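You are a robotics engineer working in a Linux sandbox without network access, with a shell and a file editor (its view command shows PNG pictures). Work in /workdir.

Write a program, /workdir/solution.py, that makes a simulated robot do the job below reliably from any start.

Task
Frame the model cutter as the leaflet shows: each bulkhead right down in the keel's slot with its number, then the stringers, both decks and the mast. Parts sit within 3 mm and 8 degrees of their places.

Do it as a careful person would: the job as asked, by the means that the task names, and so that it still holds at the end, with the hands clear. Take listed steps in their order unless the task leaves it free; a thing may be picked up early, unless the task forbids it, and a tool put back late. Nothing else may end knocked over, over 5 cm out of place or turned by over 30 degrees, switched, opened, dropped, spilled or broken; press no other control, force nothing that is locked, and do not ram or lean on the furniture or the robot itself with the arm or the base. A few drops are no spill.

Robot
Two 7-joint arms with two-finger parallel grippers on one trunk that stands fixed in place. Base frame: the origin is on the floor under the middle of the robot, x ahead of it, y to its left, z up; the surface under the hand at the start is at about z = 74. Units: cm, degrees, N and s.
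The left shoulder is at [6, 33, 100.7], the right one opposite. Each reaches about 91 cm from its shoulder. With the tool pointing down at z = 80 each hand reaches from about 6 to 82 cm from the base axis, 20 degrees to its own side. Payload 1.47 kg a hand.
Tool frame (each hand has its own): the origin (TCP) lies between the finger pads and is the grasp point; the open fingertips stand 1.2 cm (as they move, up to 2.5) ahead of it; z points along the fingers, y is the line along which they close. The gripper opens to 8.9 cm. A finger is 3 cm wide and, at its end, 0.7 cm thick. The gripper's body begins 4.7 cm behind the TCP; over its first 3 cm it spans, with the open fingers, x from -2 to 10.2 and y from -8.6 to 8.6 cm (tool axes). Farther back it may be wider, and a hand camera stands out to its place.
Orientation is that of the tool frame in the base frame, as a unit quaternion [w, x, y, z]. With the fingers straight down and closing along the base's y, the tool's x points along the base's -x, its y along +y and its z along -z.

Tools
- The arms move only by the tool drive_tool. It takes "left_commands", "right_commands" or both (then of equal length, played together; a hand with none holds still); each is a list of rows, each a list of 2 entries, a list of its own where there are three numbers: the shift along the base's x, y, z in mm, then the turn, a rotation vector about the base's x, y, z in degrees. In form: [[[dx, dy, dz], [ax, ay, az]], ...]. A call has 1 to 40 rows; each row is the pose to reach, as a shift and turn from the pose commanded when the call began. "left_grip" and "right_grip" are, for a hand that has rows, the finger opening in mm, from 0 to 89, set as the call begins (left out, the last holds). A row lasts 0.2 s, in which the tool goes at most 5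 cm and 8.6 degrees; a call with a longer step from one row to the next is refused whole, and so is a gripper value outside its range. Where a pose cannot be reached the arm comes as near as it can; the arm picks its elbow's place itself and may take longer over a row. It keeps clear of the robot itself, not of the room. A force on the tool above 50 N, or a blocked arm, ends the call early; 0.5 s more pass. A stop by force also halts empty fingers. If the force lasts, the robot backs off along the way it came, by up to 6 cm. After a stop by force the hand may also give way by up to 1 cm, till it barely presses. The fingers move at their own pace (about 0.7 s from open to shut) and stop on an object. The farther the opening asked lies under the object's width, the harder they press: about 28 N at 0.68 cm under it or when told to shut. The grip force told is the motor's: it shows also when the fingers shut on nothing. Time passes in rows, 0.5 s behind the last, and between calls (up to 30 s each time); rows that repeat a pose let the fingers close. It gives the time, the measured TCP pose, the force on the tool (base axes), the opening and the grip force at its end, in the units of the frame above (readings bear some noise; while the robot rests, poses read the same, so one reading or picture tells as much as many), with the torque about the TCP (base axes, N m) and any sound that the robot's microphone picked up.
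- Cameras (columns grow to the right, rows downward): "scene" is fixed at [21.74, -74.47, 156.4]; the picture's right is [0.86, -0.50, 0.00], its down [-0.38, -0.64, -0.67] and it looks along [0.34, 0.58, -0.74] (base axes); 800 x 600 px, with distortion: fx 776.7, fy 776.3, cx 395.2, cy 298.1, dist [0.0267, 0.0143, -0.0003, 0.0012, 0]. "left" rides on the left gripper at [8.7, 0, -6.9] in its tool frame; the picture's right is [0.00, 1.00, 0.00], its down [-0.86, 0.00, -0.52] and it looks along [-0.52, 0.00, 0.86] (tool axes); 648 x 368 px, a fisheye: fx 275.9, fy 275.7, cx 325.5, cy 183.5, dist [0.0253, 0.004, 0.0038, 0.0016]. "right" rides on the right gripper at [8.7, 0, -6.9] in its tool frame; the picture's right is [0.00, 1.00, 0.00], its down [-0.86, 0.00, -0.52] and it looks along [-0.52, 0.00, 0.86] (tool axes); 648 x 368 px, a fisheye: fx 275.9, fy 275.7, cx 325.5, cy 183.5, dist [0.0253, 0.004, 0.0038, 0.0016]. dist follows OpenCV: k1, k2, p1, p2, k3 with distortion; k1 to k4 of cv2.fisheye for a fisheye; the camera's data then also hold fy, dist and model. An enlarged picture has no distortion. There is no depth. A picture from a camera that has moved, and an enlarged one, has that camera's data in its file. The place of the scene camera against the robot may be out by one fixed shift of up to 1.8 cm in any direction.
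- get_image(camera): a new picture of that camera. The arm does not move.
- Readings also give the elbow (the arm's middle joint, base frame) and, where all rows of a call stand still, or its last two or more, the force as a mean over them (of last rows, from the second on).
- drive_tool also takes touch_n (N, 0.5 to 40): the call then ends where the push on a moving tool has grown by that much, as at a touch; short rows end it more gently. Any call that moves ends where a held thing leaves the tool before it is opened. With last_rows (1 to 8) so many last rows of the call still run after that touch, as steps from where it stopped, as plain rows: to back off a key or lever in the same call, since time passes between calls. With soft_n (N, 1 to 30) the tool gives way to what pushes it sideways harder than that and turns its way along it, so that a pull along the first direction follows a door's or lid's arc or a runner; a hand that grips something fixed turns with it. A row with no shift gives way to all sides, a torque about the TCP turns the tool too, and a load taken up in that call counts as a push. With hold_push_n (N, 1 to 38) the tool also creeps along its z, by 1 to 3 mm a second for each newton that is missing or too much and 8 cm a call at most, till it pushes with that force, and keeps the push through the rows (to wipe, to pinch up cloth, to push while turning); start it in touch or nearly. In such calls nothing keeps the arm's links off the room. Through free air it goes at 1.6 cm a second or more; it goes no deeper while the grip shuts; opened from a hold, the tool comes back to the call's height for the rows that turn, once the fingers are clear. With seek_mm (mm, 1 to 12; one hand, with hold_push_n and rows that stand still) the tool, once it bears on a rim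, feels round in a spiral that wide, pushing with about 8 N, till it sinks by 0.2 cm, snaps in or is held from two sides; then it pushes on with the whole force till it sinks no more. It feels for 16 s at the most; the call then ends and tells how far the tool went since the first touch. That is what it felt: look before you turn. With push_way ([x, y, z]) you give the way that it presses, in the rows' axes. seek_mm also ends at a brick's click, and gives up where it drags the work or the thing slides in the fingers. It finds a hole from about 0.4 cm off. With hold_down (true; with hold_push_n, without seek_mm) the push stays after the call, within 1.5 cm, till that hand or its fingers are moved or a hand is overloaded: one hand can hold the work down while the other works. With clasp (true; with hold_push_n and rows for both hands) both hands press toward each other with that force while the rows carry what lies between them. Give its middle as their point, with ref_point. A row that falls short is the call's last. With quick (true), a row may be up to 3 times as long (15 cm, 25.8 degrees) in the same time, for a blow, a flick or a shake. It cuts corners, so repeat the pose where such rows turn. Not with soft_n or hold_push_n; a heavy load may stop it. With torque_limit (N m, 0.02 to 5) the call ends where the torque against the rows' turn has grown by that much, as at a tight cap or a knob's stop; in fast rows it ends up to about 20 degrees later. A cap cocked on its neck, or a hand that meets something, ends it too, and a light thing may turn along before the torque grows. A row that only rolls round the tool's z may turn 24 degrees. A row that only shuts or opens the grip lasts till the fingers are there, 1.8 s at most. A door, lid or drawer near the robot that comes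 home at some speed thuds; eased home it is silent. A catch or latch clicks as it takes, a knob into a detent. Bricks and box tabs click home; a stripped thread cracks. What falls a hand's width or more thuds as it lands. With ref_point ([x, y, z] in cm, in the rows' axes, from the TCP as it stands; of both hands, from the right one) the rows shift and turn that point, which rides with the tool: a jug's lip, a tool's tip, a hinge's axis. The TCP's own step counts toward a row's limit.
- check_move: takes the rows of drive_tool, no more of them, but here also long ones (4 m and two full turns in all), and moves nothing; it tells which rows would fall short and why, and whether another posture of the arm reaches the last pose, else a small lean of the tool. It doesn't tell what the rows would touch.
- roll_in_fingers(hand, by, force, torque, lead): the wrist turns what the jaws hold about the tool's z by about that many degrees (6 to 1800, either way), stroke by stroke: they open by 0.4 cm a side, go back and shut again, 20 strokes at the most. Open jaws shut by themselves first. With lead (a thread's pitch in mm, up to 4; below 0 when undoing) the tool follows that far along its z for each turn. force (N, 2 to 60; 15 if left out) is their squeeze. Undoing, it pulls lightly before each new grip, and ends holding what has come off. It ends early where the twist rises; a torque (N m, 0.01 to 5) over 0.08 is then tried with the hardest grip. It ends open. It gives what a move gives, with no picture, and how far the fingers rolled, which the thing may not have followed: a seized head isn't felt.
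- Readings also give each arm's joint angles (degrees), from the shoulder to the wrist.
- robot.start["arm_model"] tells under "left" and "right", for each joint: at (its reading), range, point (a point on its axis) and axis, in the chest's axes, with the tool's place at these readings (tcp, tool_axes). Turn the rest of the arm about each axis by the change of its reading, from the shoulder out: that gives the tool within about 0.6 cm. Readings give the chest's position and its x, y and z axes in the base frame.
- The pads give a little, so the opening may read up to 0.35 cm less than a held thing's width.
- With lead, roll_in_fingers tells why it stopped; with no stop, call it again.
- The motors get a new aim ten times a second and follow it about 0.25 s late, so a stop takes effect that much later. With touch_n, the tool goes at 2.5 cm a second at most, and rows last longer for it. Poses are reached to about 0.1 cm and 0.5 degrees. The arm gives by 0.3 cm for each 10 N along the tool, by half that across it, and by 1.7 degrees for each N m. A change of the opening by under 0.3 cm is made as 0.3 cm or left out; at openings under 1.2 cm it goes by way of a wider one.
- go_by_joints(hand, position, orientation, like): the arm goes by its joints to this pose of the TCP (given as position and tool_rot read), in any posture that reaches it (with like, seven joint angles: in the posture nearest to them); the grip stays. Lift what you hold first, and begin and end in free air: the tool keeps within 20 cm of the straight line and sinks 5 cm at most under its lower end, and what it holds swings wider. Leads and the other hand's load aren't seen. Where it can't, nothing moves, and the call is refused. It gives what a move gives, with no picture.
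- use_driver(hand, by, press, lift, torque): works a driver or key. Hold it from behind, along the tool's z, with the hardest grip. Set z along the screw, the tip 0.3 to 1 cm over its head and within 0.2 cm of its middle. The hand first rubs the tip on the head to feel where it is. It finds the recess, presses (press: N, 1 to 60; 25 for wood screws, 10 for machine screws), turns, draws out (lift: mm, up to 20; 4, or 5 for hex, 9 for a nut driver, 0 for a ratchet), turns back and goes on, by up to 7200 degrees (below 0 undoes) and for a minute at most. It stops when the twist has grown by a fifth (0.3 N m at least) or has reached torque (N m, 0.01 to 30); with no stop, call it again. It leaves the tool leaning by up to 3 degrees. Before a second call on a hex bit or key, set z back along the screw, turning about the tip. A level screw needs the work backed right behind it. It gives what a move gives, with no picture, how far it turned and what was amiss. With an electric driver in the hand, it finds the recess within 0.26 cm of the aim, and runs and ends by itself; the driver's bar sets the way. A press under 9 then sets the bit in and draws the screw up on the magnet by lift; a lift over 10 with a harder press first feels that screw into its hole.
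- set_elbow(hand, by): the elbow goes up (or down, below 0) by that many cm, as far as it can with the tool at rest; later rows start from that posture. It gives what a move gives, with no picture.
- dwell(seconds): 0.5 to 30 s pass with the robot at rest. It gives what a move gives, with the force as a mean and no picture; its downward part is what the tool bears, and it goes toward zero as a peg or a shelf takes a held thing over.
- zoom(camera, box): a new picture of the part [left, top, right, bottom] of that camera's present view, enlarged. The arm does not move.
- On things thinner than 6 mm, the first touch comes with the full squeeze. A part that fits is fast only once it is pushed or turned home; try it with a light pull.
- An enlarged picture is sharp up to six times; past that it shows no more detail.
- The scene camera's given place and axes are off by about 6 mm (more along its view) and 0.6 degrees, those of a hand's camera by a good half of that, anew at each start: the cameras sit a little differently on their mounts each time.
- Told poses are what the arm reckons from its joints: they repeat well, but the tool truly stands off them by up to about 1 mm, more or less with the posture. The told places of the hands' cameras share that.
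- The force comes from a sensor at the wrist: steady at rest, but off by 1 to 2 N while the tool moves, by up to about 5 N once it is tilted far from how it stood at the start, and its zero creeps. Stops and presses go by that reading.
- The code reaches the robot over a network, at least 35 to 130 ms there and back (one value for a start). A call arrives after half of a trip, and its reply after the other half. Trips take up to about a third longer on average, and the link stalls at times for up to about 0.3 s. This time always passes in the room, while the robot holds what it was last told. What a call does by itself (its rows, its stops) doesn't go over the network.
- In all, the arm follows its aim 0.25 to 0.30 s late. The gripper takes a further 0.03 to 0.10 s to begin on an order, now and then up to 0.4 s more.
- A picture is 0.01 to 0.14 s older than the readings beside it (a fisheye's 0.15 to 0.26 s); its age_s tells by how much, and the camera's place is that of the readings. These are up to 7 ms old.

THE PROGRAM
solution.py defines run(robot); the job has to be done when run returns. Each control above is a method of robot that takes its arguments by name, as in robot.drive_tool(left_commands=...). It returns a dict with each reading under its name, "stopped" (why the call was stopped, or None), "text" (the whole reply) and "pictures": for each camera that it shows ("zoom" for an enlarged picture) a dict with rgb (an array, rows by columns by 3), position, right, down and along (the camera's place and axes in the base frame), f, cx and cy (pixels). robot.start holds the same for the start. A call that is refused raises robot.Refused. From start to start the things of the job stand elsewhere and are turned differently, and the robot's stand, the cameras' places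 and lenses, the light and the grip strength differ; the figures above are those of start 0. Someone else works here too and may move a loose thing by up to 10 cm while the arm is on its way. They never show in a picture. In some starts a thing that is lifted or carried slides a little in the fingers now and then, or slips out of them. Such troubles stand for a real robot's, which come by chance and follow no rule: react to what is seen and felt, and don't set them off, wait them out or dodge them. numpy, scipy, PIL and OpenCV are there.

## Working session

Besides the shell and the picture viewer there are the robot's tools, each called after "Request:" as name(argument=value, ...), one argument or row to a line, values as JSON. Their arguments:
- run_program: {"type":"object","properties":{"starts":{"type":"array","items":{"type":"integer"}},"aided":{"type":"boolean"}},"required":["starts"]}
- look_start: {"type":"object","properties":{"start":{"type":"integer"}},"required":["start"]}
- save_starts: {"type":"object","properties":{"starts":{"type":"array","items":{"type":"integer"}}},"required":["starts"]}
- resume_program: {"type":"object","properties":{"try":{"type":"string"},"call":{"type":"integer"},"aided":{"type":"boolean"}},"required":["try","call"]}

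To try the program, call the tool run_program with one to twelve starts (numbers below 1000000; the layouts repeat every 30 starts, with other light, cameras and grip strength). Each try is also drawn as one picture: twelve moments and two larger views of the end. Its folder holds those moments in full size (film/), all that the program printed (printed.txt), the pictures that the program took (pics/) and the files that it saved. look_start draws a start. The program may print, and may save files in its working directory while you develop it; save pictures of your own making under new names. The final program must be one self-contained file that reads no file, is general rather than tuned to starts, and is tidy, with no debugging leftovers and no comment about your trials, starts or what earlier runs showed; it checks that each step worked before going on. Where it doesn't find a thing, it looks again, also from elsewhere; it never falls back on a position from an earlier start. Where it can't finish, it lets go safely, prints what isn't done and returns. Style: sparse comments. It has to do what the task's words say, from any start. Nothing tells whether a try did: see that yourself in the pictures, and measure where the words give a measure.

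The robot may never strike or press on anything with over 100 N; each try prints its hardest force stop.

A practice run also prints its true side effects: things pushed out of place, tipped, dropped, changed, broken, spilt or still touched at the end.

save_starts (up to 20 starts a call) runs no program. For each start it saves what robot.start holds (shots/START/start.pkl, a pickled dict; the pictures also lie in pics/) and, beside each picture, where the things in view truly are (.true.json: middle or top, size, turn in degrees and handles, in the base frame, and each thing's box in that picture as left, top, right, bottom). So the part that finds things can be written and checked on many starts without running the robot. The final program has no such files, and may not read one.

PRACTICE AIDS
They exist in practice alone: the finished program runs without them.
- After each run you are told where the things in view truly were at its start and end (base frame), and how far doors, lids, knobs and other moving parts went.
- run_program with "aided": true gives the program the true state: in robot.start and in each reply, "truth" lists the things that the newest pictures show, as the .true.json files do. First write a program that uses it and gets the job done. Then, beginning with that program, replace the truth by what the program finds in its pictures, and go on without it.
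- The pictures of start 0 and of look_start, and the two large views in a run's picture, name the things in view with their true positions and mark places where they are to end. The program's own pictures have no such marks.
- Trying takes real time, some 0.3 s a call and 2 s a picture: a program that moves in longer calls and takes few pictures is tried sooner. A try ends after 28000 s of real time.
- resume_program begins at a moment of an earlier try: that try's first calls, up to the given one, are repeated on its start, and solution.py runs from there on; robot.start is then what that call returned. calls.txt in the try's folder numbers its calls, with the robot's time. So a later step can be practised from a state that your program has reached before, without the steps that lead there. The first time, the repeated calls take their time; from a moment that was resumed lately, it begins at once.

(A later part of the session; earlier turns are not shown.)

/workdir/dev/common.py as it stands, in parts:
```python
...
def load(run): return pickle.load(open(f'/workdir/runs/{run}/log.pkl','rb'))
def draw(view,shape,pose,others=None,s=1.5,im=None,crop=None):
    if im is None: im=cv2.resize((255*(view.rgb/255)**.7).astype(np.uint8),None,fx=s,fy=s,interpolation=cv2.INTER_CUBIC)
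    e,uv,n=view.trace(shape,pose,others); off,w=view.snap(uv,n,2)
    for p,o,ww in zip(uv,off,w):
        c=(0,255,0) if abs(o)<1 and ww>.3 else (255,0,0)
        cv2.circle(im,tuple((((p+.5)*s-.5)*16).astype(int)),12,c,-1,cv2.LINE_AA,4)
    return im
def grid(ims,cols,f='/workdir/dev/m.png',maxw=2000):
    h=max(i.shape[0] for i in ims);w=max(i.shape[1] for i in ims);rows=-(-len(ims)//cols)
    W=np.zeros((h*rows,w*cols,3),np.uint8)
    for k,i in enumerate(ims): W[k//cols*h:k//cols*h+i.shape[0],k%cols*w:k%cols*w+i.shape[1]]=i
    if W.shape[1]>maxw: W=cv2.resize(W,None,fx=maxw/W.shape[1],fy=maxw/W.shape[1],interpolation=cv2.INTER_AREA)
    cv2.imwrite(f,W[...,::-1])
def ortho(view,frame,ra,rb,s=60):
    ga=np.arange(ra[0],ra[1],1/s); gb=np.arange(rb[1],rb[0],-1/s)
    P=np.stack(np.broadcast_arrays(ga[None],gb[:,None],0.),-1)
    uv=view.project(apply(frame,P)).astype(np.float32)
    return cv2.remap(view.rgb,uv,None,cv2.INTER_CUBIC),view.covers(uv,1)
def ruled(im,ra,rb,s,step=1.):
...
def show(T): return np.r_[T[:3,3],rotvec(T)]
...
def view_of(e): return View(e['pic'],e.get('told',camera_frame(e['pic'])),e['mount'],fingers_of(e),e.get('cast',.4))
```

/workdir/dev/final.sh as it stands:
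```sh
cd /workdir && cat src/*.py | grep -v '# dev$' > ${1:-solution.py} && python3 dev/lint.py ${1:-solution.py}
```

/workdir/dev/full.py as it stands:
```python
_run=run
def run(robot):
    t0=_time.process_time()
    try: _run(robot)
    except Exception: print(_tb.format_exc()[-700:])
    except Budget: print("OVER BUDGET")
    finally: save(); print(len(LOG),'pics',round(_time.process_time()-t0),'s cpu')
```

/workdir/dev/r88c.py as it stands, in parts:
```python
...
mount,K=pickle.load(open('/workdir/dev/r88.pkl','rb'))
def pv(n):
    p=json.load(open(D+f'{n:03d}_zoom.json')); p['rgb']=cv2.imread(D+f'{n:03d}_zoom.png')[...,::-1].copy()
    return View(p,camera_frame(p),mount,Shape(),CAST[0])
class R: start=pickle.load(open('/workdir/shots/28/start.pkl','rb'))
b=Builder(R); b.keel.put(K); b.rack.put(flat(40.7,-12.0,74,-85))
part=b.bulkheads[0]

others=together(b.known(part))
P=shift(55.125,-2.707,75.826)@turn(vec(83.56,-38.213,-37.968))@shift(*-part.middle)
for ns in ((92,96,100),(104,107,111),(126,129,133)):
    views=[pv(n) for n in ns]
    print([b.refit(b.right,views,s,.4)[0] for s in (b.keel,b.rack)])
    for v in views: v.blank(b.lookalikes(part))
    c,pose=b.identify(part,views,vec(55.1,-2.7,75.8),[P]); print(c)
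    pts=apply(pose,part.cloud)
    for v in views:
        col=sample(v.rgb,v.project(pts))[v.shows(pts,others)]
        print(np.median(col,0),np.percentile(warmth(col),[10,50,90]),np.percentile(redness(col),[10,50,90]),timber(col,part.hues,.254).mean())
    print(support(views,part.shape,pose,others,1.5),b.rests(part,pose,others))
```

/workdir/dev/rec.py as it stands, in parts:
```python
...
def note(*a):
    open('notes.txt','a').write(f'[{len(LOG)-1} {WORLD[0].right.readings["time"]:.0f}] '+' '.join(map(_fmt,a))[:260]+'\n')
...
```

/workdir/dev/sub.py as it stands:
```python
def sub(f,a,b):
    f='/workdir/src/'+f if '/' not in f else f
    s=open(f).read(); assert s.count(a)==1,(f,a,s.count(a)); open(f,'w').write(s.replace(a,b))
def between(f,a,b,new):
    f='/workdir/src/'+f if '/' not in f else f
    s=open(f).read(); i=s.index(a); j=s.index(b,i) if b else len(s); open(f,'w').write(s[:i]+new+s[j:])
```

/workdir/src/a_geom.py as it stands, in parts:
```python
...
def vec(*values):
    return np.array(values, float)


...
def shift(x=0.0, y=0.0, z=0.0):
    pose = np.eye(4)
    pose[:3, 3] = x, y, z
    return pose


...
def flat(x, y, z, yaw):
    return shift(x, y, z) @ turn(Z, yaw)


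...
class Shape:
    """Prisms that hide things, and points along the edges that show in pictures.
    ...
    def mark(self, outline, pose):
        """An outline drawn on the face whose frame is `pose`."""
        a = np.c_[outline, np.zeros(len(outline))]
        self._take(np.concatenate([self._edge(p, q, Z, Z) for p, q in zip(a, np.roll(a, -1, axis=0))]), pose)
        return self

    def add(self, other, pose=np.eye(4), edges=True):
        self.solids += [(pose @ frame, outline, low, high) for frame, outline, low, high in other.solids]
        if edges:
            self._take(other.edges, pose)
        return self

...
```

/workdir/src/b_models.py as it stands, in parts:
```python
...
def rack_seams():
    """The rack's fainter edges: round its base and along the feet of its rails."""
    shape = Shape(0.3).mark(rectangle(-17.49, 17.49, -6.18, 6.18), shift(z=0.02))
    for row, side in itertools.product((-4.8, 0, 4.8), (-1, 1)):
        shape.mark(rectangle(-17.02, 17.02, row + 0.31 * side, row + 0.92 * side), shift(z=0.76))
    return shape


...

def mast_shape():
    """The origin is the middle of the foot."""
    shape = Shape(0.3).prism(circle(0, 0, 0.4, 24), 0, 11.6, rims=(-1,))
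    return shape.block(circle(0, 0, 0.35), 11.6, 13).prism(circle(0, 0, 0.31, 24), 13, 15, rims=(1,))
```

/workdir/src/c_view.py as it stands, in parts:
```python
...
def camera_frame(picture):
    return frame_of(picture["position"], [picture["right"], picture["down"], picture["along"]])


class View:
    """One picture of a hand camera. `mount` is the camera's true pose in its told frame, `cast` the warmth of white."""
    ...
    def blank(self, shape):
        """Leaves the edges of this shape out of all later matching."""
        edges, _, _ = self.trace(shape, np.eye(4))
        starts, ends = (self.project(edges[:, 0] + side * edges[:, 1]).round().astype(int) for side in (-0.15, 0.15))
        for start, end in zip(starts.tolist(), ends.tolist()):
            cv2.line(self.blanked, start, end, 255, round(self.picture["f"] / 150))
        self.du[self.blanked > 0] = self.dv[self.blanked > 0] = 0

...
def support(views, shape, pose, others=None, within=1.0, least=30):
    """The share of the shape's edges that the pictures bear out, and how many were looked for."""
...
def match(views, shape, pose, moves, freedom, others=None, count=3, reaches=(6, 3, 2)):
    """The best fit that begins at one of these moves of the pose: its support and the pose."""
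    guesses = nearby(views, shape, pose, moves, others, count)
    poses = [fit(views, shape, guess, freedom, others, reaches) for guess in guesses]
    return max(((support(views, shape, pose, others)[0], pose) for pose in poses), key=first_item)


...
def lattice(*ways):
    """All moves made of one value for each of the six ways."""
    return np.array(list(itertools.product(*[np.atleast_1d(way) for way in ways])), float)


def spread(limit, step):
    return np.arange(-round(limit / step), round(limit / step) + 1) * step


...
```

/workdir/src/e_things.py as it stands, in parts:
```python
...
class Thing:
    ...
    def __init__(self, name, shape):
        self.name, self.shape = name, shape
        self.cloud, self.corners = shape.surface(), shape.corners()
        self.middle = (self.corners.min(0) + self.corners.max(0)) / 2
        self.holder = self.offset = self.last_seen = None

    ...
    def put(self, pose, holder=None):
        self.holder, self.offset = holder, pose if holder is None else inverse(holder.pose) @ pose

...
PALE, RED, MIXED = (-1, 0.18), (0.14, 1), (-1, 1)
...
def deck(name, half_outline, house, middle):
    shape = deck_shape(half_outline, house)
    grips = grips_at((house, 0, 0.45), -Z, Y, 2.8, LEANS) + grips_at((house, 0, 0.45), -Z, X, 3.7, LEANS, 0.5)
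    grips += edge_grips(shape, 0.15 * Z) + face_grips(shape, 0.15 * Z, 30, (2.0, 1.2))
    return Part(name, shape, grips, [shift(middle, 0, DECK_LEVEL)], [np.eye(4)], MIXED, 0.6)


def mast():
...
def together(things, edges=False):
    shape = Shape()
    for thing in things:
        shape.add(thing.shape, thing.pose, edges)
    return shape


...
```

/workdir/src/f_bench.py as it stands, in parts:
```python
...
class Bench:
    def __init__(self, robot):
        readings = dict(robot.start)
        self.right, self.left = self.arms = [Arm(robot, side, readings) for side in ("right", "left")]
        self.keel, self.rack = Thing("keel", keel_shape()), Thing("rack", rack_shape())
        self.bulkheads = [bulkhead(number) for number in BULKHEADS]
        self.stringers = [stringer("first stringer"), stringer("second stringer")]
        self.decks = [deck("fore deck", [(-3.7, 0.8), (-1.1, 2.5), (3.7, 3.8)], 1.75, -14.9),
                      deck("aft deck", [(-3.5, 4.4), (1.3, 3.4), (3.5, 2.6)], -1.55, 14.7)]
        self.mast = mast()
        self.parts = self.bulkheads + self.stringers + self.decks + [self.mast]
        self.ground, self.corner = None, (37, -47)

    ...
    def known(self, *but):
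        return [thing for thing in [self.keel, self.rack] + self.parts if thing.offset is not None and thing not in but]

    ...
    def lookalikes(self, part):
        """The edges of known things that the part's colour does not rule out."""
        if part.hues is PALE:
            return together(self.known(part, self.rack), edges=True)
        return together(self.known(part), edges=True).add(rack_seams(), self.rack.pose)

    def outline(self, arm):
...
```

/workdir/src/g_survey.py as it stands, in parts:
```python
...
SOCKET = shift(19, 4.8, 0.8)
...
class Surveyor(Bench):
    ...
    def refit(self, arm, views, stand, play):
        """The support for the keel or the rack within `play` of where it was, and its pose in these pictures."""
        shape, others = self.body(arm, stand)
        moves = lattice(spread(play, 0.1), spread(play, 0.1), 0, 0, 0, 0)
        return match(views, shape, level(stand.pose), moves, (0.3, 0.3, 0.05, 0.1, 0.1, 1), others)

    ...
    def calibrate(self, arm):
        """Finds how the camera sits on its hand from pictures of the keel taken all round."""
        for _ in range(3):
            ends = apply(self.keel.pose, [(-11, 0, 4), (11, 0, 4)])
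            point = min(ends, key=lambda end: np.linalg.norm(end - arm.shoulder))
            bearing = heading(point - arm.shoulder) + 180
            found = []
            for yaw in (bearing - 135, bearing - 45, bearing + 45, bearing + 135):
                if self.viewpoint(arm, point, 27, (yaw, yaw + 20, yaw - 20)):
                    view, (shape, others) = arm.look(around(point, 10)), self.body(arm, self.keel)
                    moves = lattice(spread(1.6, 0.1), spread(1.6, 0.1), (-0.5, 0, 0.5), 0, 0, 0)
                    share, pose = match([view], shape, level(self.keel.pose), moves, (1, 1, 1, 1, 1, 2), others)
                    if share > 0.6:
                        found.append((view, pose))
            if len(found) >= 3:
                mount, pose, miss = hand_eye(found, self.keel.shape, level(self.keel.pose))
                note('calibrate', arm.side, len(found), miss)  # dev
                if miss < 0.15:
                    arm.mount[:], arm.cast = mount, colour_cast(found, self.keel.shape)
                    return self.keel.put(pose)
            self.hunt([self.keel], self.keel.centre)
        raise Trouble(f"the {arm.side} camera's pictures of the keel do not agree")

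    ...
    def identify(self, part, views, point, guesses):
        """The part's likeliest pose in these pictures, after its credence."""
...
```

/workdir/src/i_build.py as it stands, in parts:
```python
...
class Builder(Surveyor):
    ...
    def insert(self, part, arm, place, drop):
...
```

```bash
cd /workdir; python3 - <<'E'
s=open('/workdir/dev/r88c.py').read().split("others=together")[0]
open('/workdir/dev/r88d.py','w').write(s+'''
def pv(n):
    p=json.load(open(D+f'{n:03d}_zoom.json')); p['rgb']=cv2.imread(D+f'{n:03d}_zoom.png')[...,::-1].copy()
    return View(p,camera_frame(p),mount,Shape(),CAST[0])
b.rack.put(flat(40.7,-12.0,74,95))
aft=b.decks[1]; views=[pv(n) for n in (991,994)]
P=flat(38.4,-39.5,74,-115); s,P=match(views,aft.shape,P,lattice(spread(1,.1),spread(1,.1),0,0,0,spread(4,2)),(.3,.3,.05,.3,.3,2)); print(s,show(P)); aft.put(P)
print(b.refit(b.right,views,b.rack,.6)[0]); b.rack.put(b.refit(b.right,views,b.rack,.6)[1])
b.mast.put(b.rack.pose@SOCKET,b.rack); print(b.mast.centre)
for v in views: v.blank(b.lookalikes(part))
others=together(b.known(part))
ims=[]
for cast in (.41,.254):
    for v in views: v.cast=cast
    c,pose=b.identify(part,views,vec(35.7,-38.8,76.7),[]); print(c)
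    if pose is not None:
        print(support(views,part.shape,pose,others,1.5))
        ims+=[draw(v,part.shape,pose,others,s=1) for v in views]
grid(ims,4)
''')
E
python3 dev/r88d.py
```

```text
0.9723756906077348 [  38.425  -39.411   74.002    0.034   -0.049 -115.192]
0.9479768786127167
[34.176  6.606 82.297]
      identify bulkhead 1 1 0 False
      identify bulkhead 1 13 0.58 [ 40.51 -36.33  76.31  52.01 101.45 131.62]
      identify bulkhead 1 40 0.62 [ 40.42 -36.28  76.06  55.58 111.86 126.49]
      identify bulkhead 1 67 0.64 [ 38.78 -36.4   75.7  -37.11 113.15  70.14]
      identify bulkhead 1 94 0.64 [ 38.78 -36.4   75.7  -37.11 113.15  70.14]
0.6408163265306123
(np.float64(0.6408163265306123), 245)
      identify bulkhead 1 1 0 False
      identify bulkhead 1 13 0.58 [ 40.51 -36.33  76.31  52.01 101.45 131.62]
      identify bulkhead 1 40 0.62 [ 40.42 -36.28  76.06  55.58 111.86 126.49]
      identify bulkhead 1 67 0.62 [ 40.42 -36.28  76.06  55.58 111.86 126.49]
      identify bulkhead 1 94 0.62 [ 40.42 -36.28  76.06  55.58 111.86 126.49]
0.6162790697674418
(np.float64(0.6162790697674418), 258)
```

View /workdir/dev/m.png

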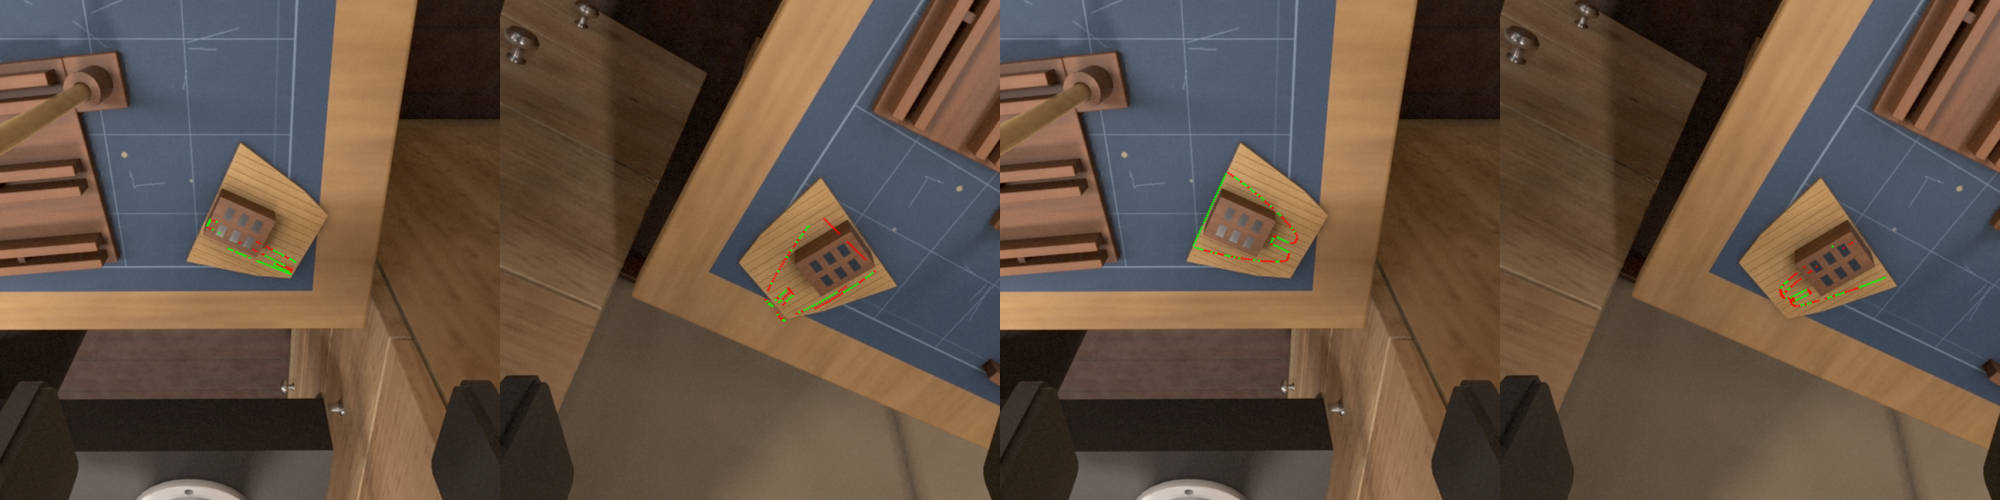

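```bash
cd /workdir; cat > dev/pl.py <<'E'
exec(open('/workdir/dev/common.py').read())
ims=[]
for run in ('033_start71','033_start73'):
    L=load(run)
    for e in L:
        if e['tag']=='locate' and 'deck' in e.get('name',''):
            v=view_of(e); im,_=ortho(v,e['part']@shift(z=.3),(-4.2,4.2),(-4.8,4.8),60); ims.append(ruled(im,(-4.2,4.2),(-4.8,4.8),60))
            xs=(-.9,-.3) if 'fore' in e['name'] else (.6,1.2)
            g=im[:,int((xs[0]+4.2)*60):int((xs[1]+4.2)*60)].mean((1,2)); y=4.8-np.arange(len(g))/60
            d=cv2.GaussianBlur(g[:,None],(0,0),8).ravel()-cv2.GaussianBlur(g[:,None],(0,0),1.5).ravel()
            k=[i for i in range(2,len(d)-2) if d[i]>3 and d[i]==d[max(i-8,0):i+9].max()]; print(e['name'],y[k].round(2))
grid(ims,4)
E
python3 dev/pl.py
```

```text
fore deck [ 2.72 -2.72 -3.23 -3.72]
aft deck [ 3.55  3.27  2.77  2.27  1.77  1.27  0.77  0.27 -0.23 -0.73 -1.23 -1.73 -2.23 -2.73 -3.23 -3.55]
fore deck [ 2.72 -2.7  -3.75]
aft deck [ 3.57  3.27  2.77  2.27  1.77  1.5  -1.47 -1.73 -2.23 -2.73 -3.23 -3.52]
```

View /workdir/dev/m.png

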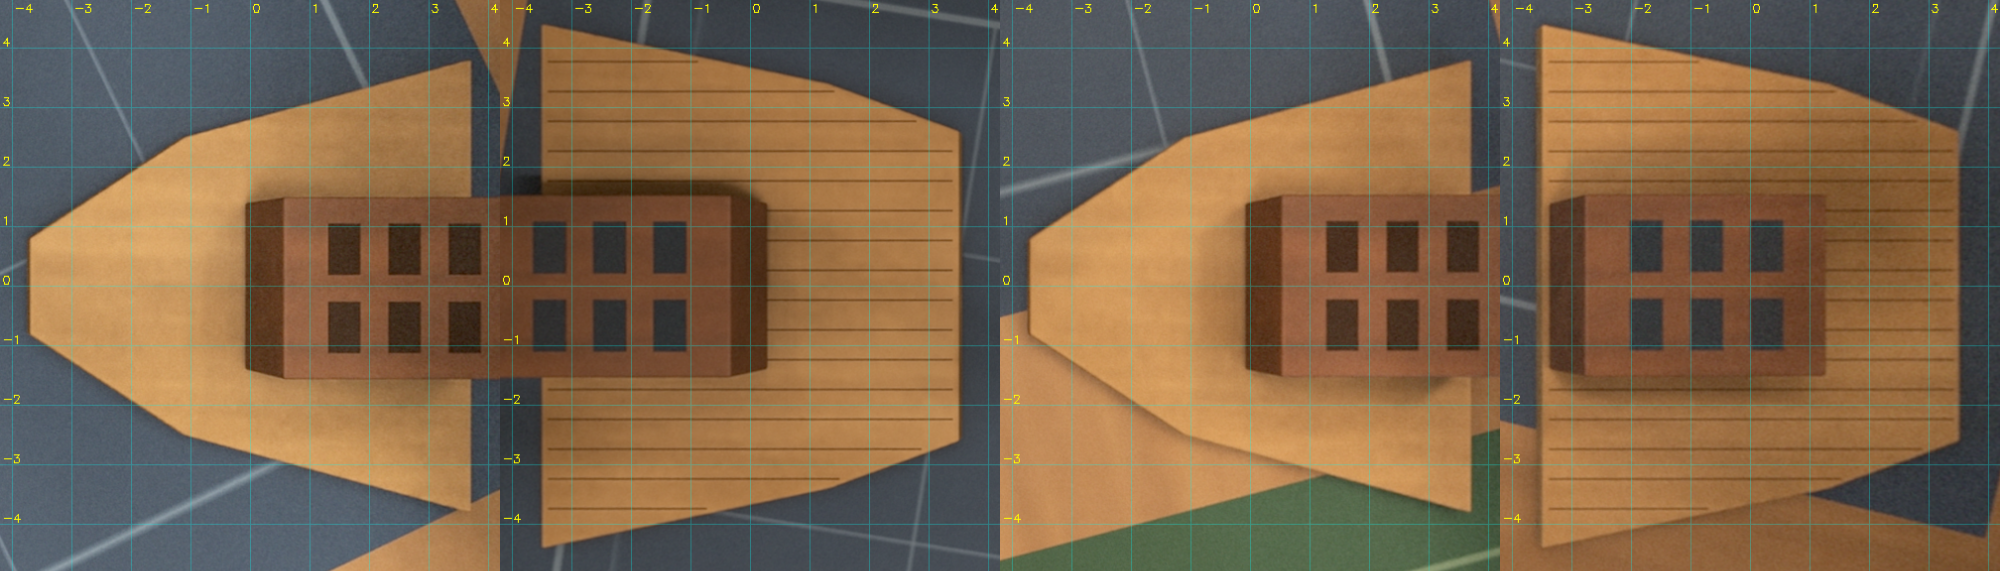

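```bash
cd /workdir; python3 - <<'E'
import sys; sys.path.insert(0,'dev')
from sub import sub
sub('src/b_models.py','''def mast_shape():''','''def plank_seams():
    """The lines drawn along the aft deck."""
    shape = Shape(0.3)
    for y in np.arange(-3.73, 4, 0.5):
        shape.mark([(-3.4, y), (np.interp(abs(y), (2.6, 3.4, 4.4), (3.4, 1.2, -3.5)), y)], shift(z=0.32))
    return shape


def mast_shape():''')
sub('src/e_things.py','''        self.name, self.shape = name, shape
''','''        self.name, self.shape, self.seams = name, shape, Shape()
''')
sub('src/f_bench.py','''        self.mast = mast()
''','''        self.rack.seams, self.decks[1].seams = rack_seams(), plank_seams()
        self.mast = mast()
''')
sub('src/f_bench.py','''        if part.hues is PALE:
            return together(self.known(part, self.rack), edges=True)
        return together(self.known(part), edges=True).add(rack_seams(), self.rack.pose)
''','''        shape = Shape()
        for thing in self.known(part, self.rack) if part.hues is PALE else self.known(part):
            shape.add(thing.shape, thing.pose).add(thing.seams, thing.pose)
        return shape
''')
E
grep -n "together(" src/*.py; python3 dev/r88d.py
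```

```text
src/e_things.py:162:def together(things, edges=False):
src/f_bench.py:54:        return together(self.known(*but)).add(blocks(hand_boxes(other.opening)), other.pose)
src/g_survey.py:132:            view, rack = arm.look(around(point, 10)), together([self.rack])
src/g_survey.py:216:        others, moves = together(self.known(part)), lattice(*[spread(0.6, 0.15)] * 3, 0, 0, 0)
src/h_push.py:24:        solids = [vertices(*solid) for solid in together(things).solids]
src/h_push.py:55:        self.relief, self.aloft = Relief(standing), together(bench.known(part, *standing))
0.9723756906077348 [  38.425  -39.411   74.002    0.034   -0.049 -115.192]
0.9479768786127167
[34.176  6.606 82.297]
      identify bulkhead 1 1 0 False
      identify bulkhead 1 13 0 False
0
      identify bulkhead 1 1 0 False
      identify bulkhead 1 13 0 False
0Traceback (most recent call last):
  File "/workdir/dev/r88d.py", line 31, in <module>
    grid(ims,4)
    ~~~~^^^^^^^
  File "<string>", line 13, in grid
ValueError: max() iterable argument is empty
```

```bash
cd /workdir; python3 - <<'E'
import sys; sys.path.insert(0,'dev')
from sub import sub
sub('src/e_things.py','''def together(things, edges=False):
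    shape = Shape()
    for thing in things:
        shape.add(thing.shape, thing.pose, edges)''','''def together(things):
    shape = Shape()
    for thing in things:
        shape.add(thing.shape, thing.pose, edges=False)''')
sub('src/g_survey.py','''                    return self.keel.put(pose)
''','''                    note('cast', arm.cast)  # dev
                    return self.keel.put(pose)
''')
E
bash dev/final.sh dev/fin.py; cat src/*.py dev/rec.py dev/full.py > solution.py; python3 -c "import ast;ast.parse(open('solution.py').read())"; df -h /workdir | tail -1
```

```text
2321 lines
/dev/vda        252G   24G   58G  29% /
```

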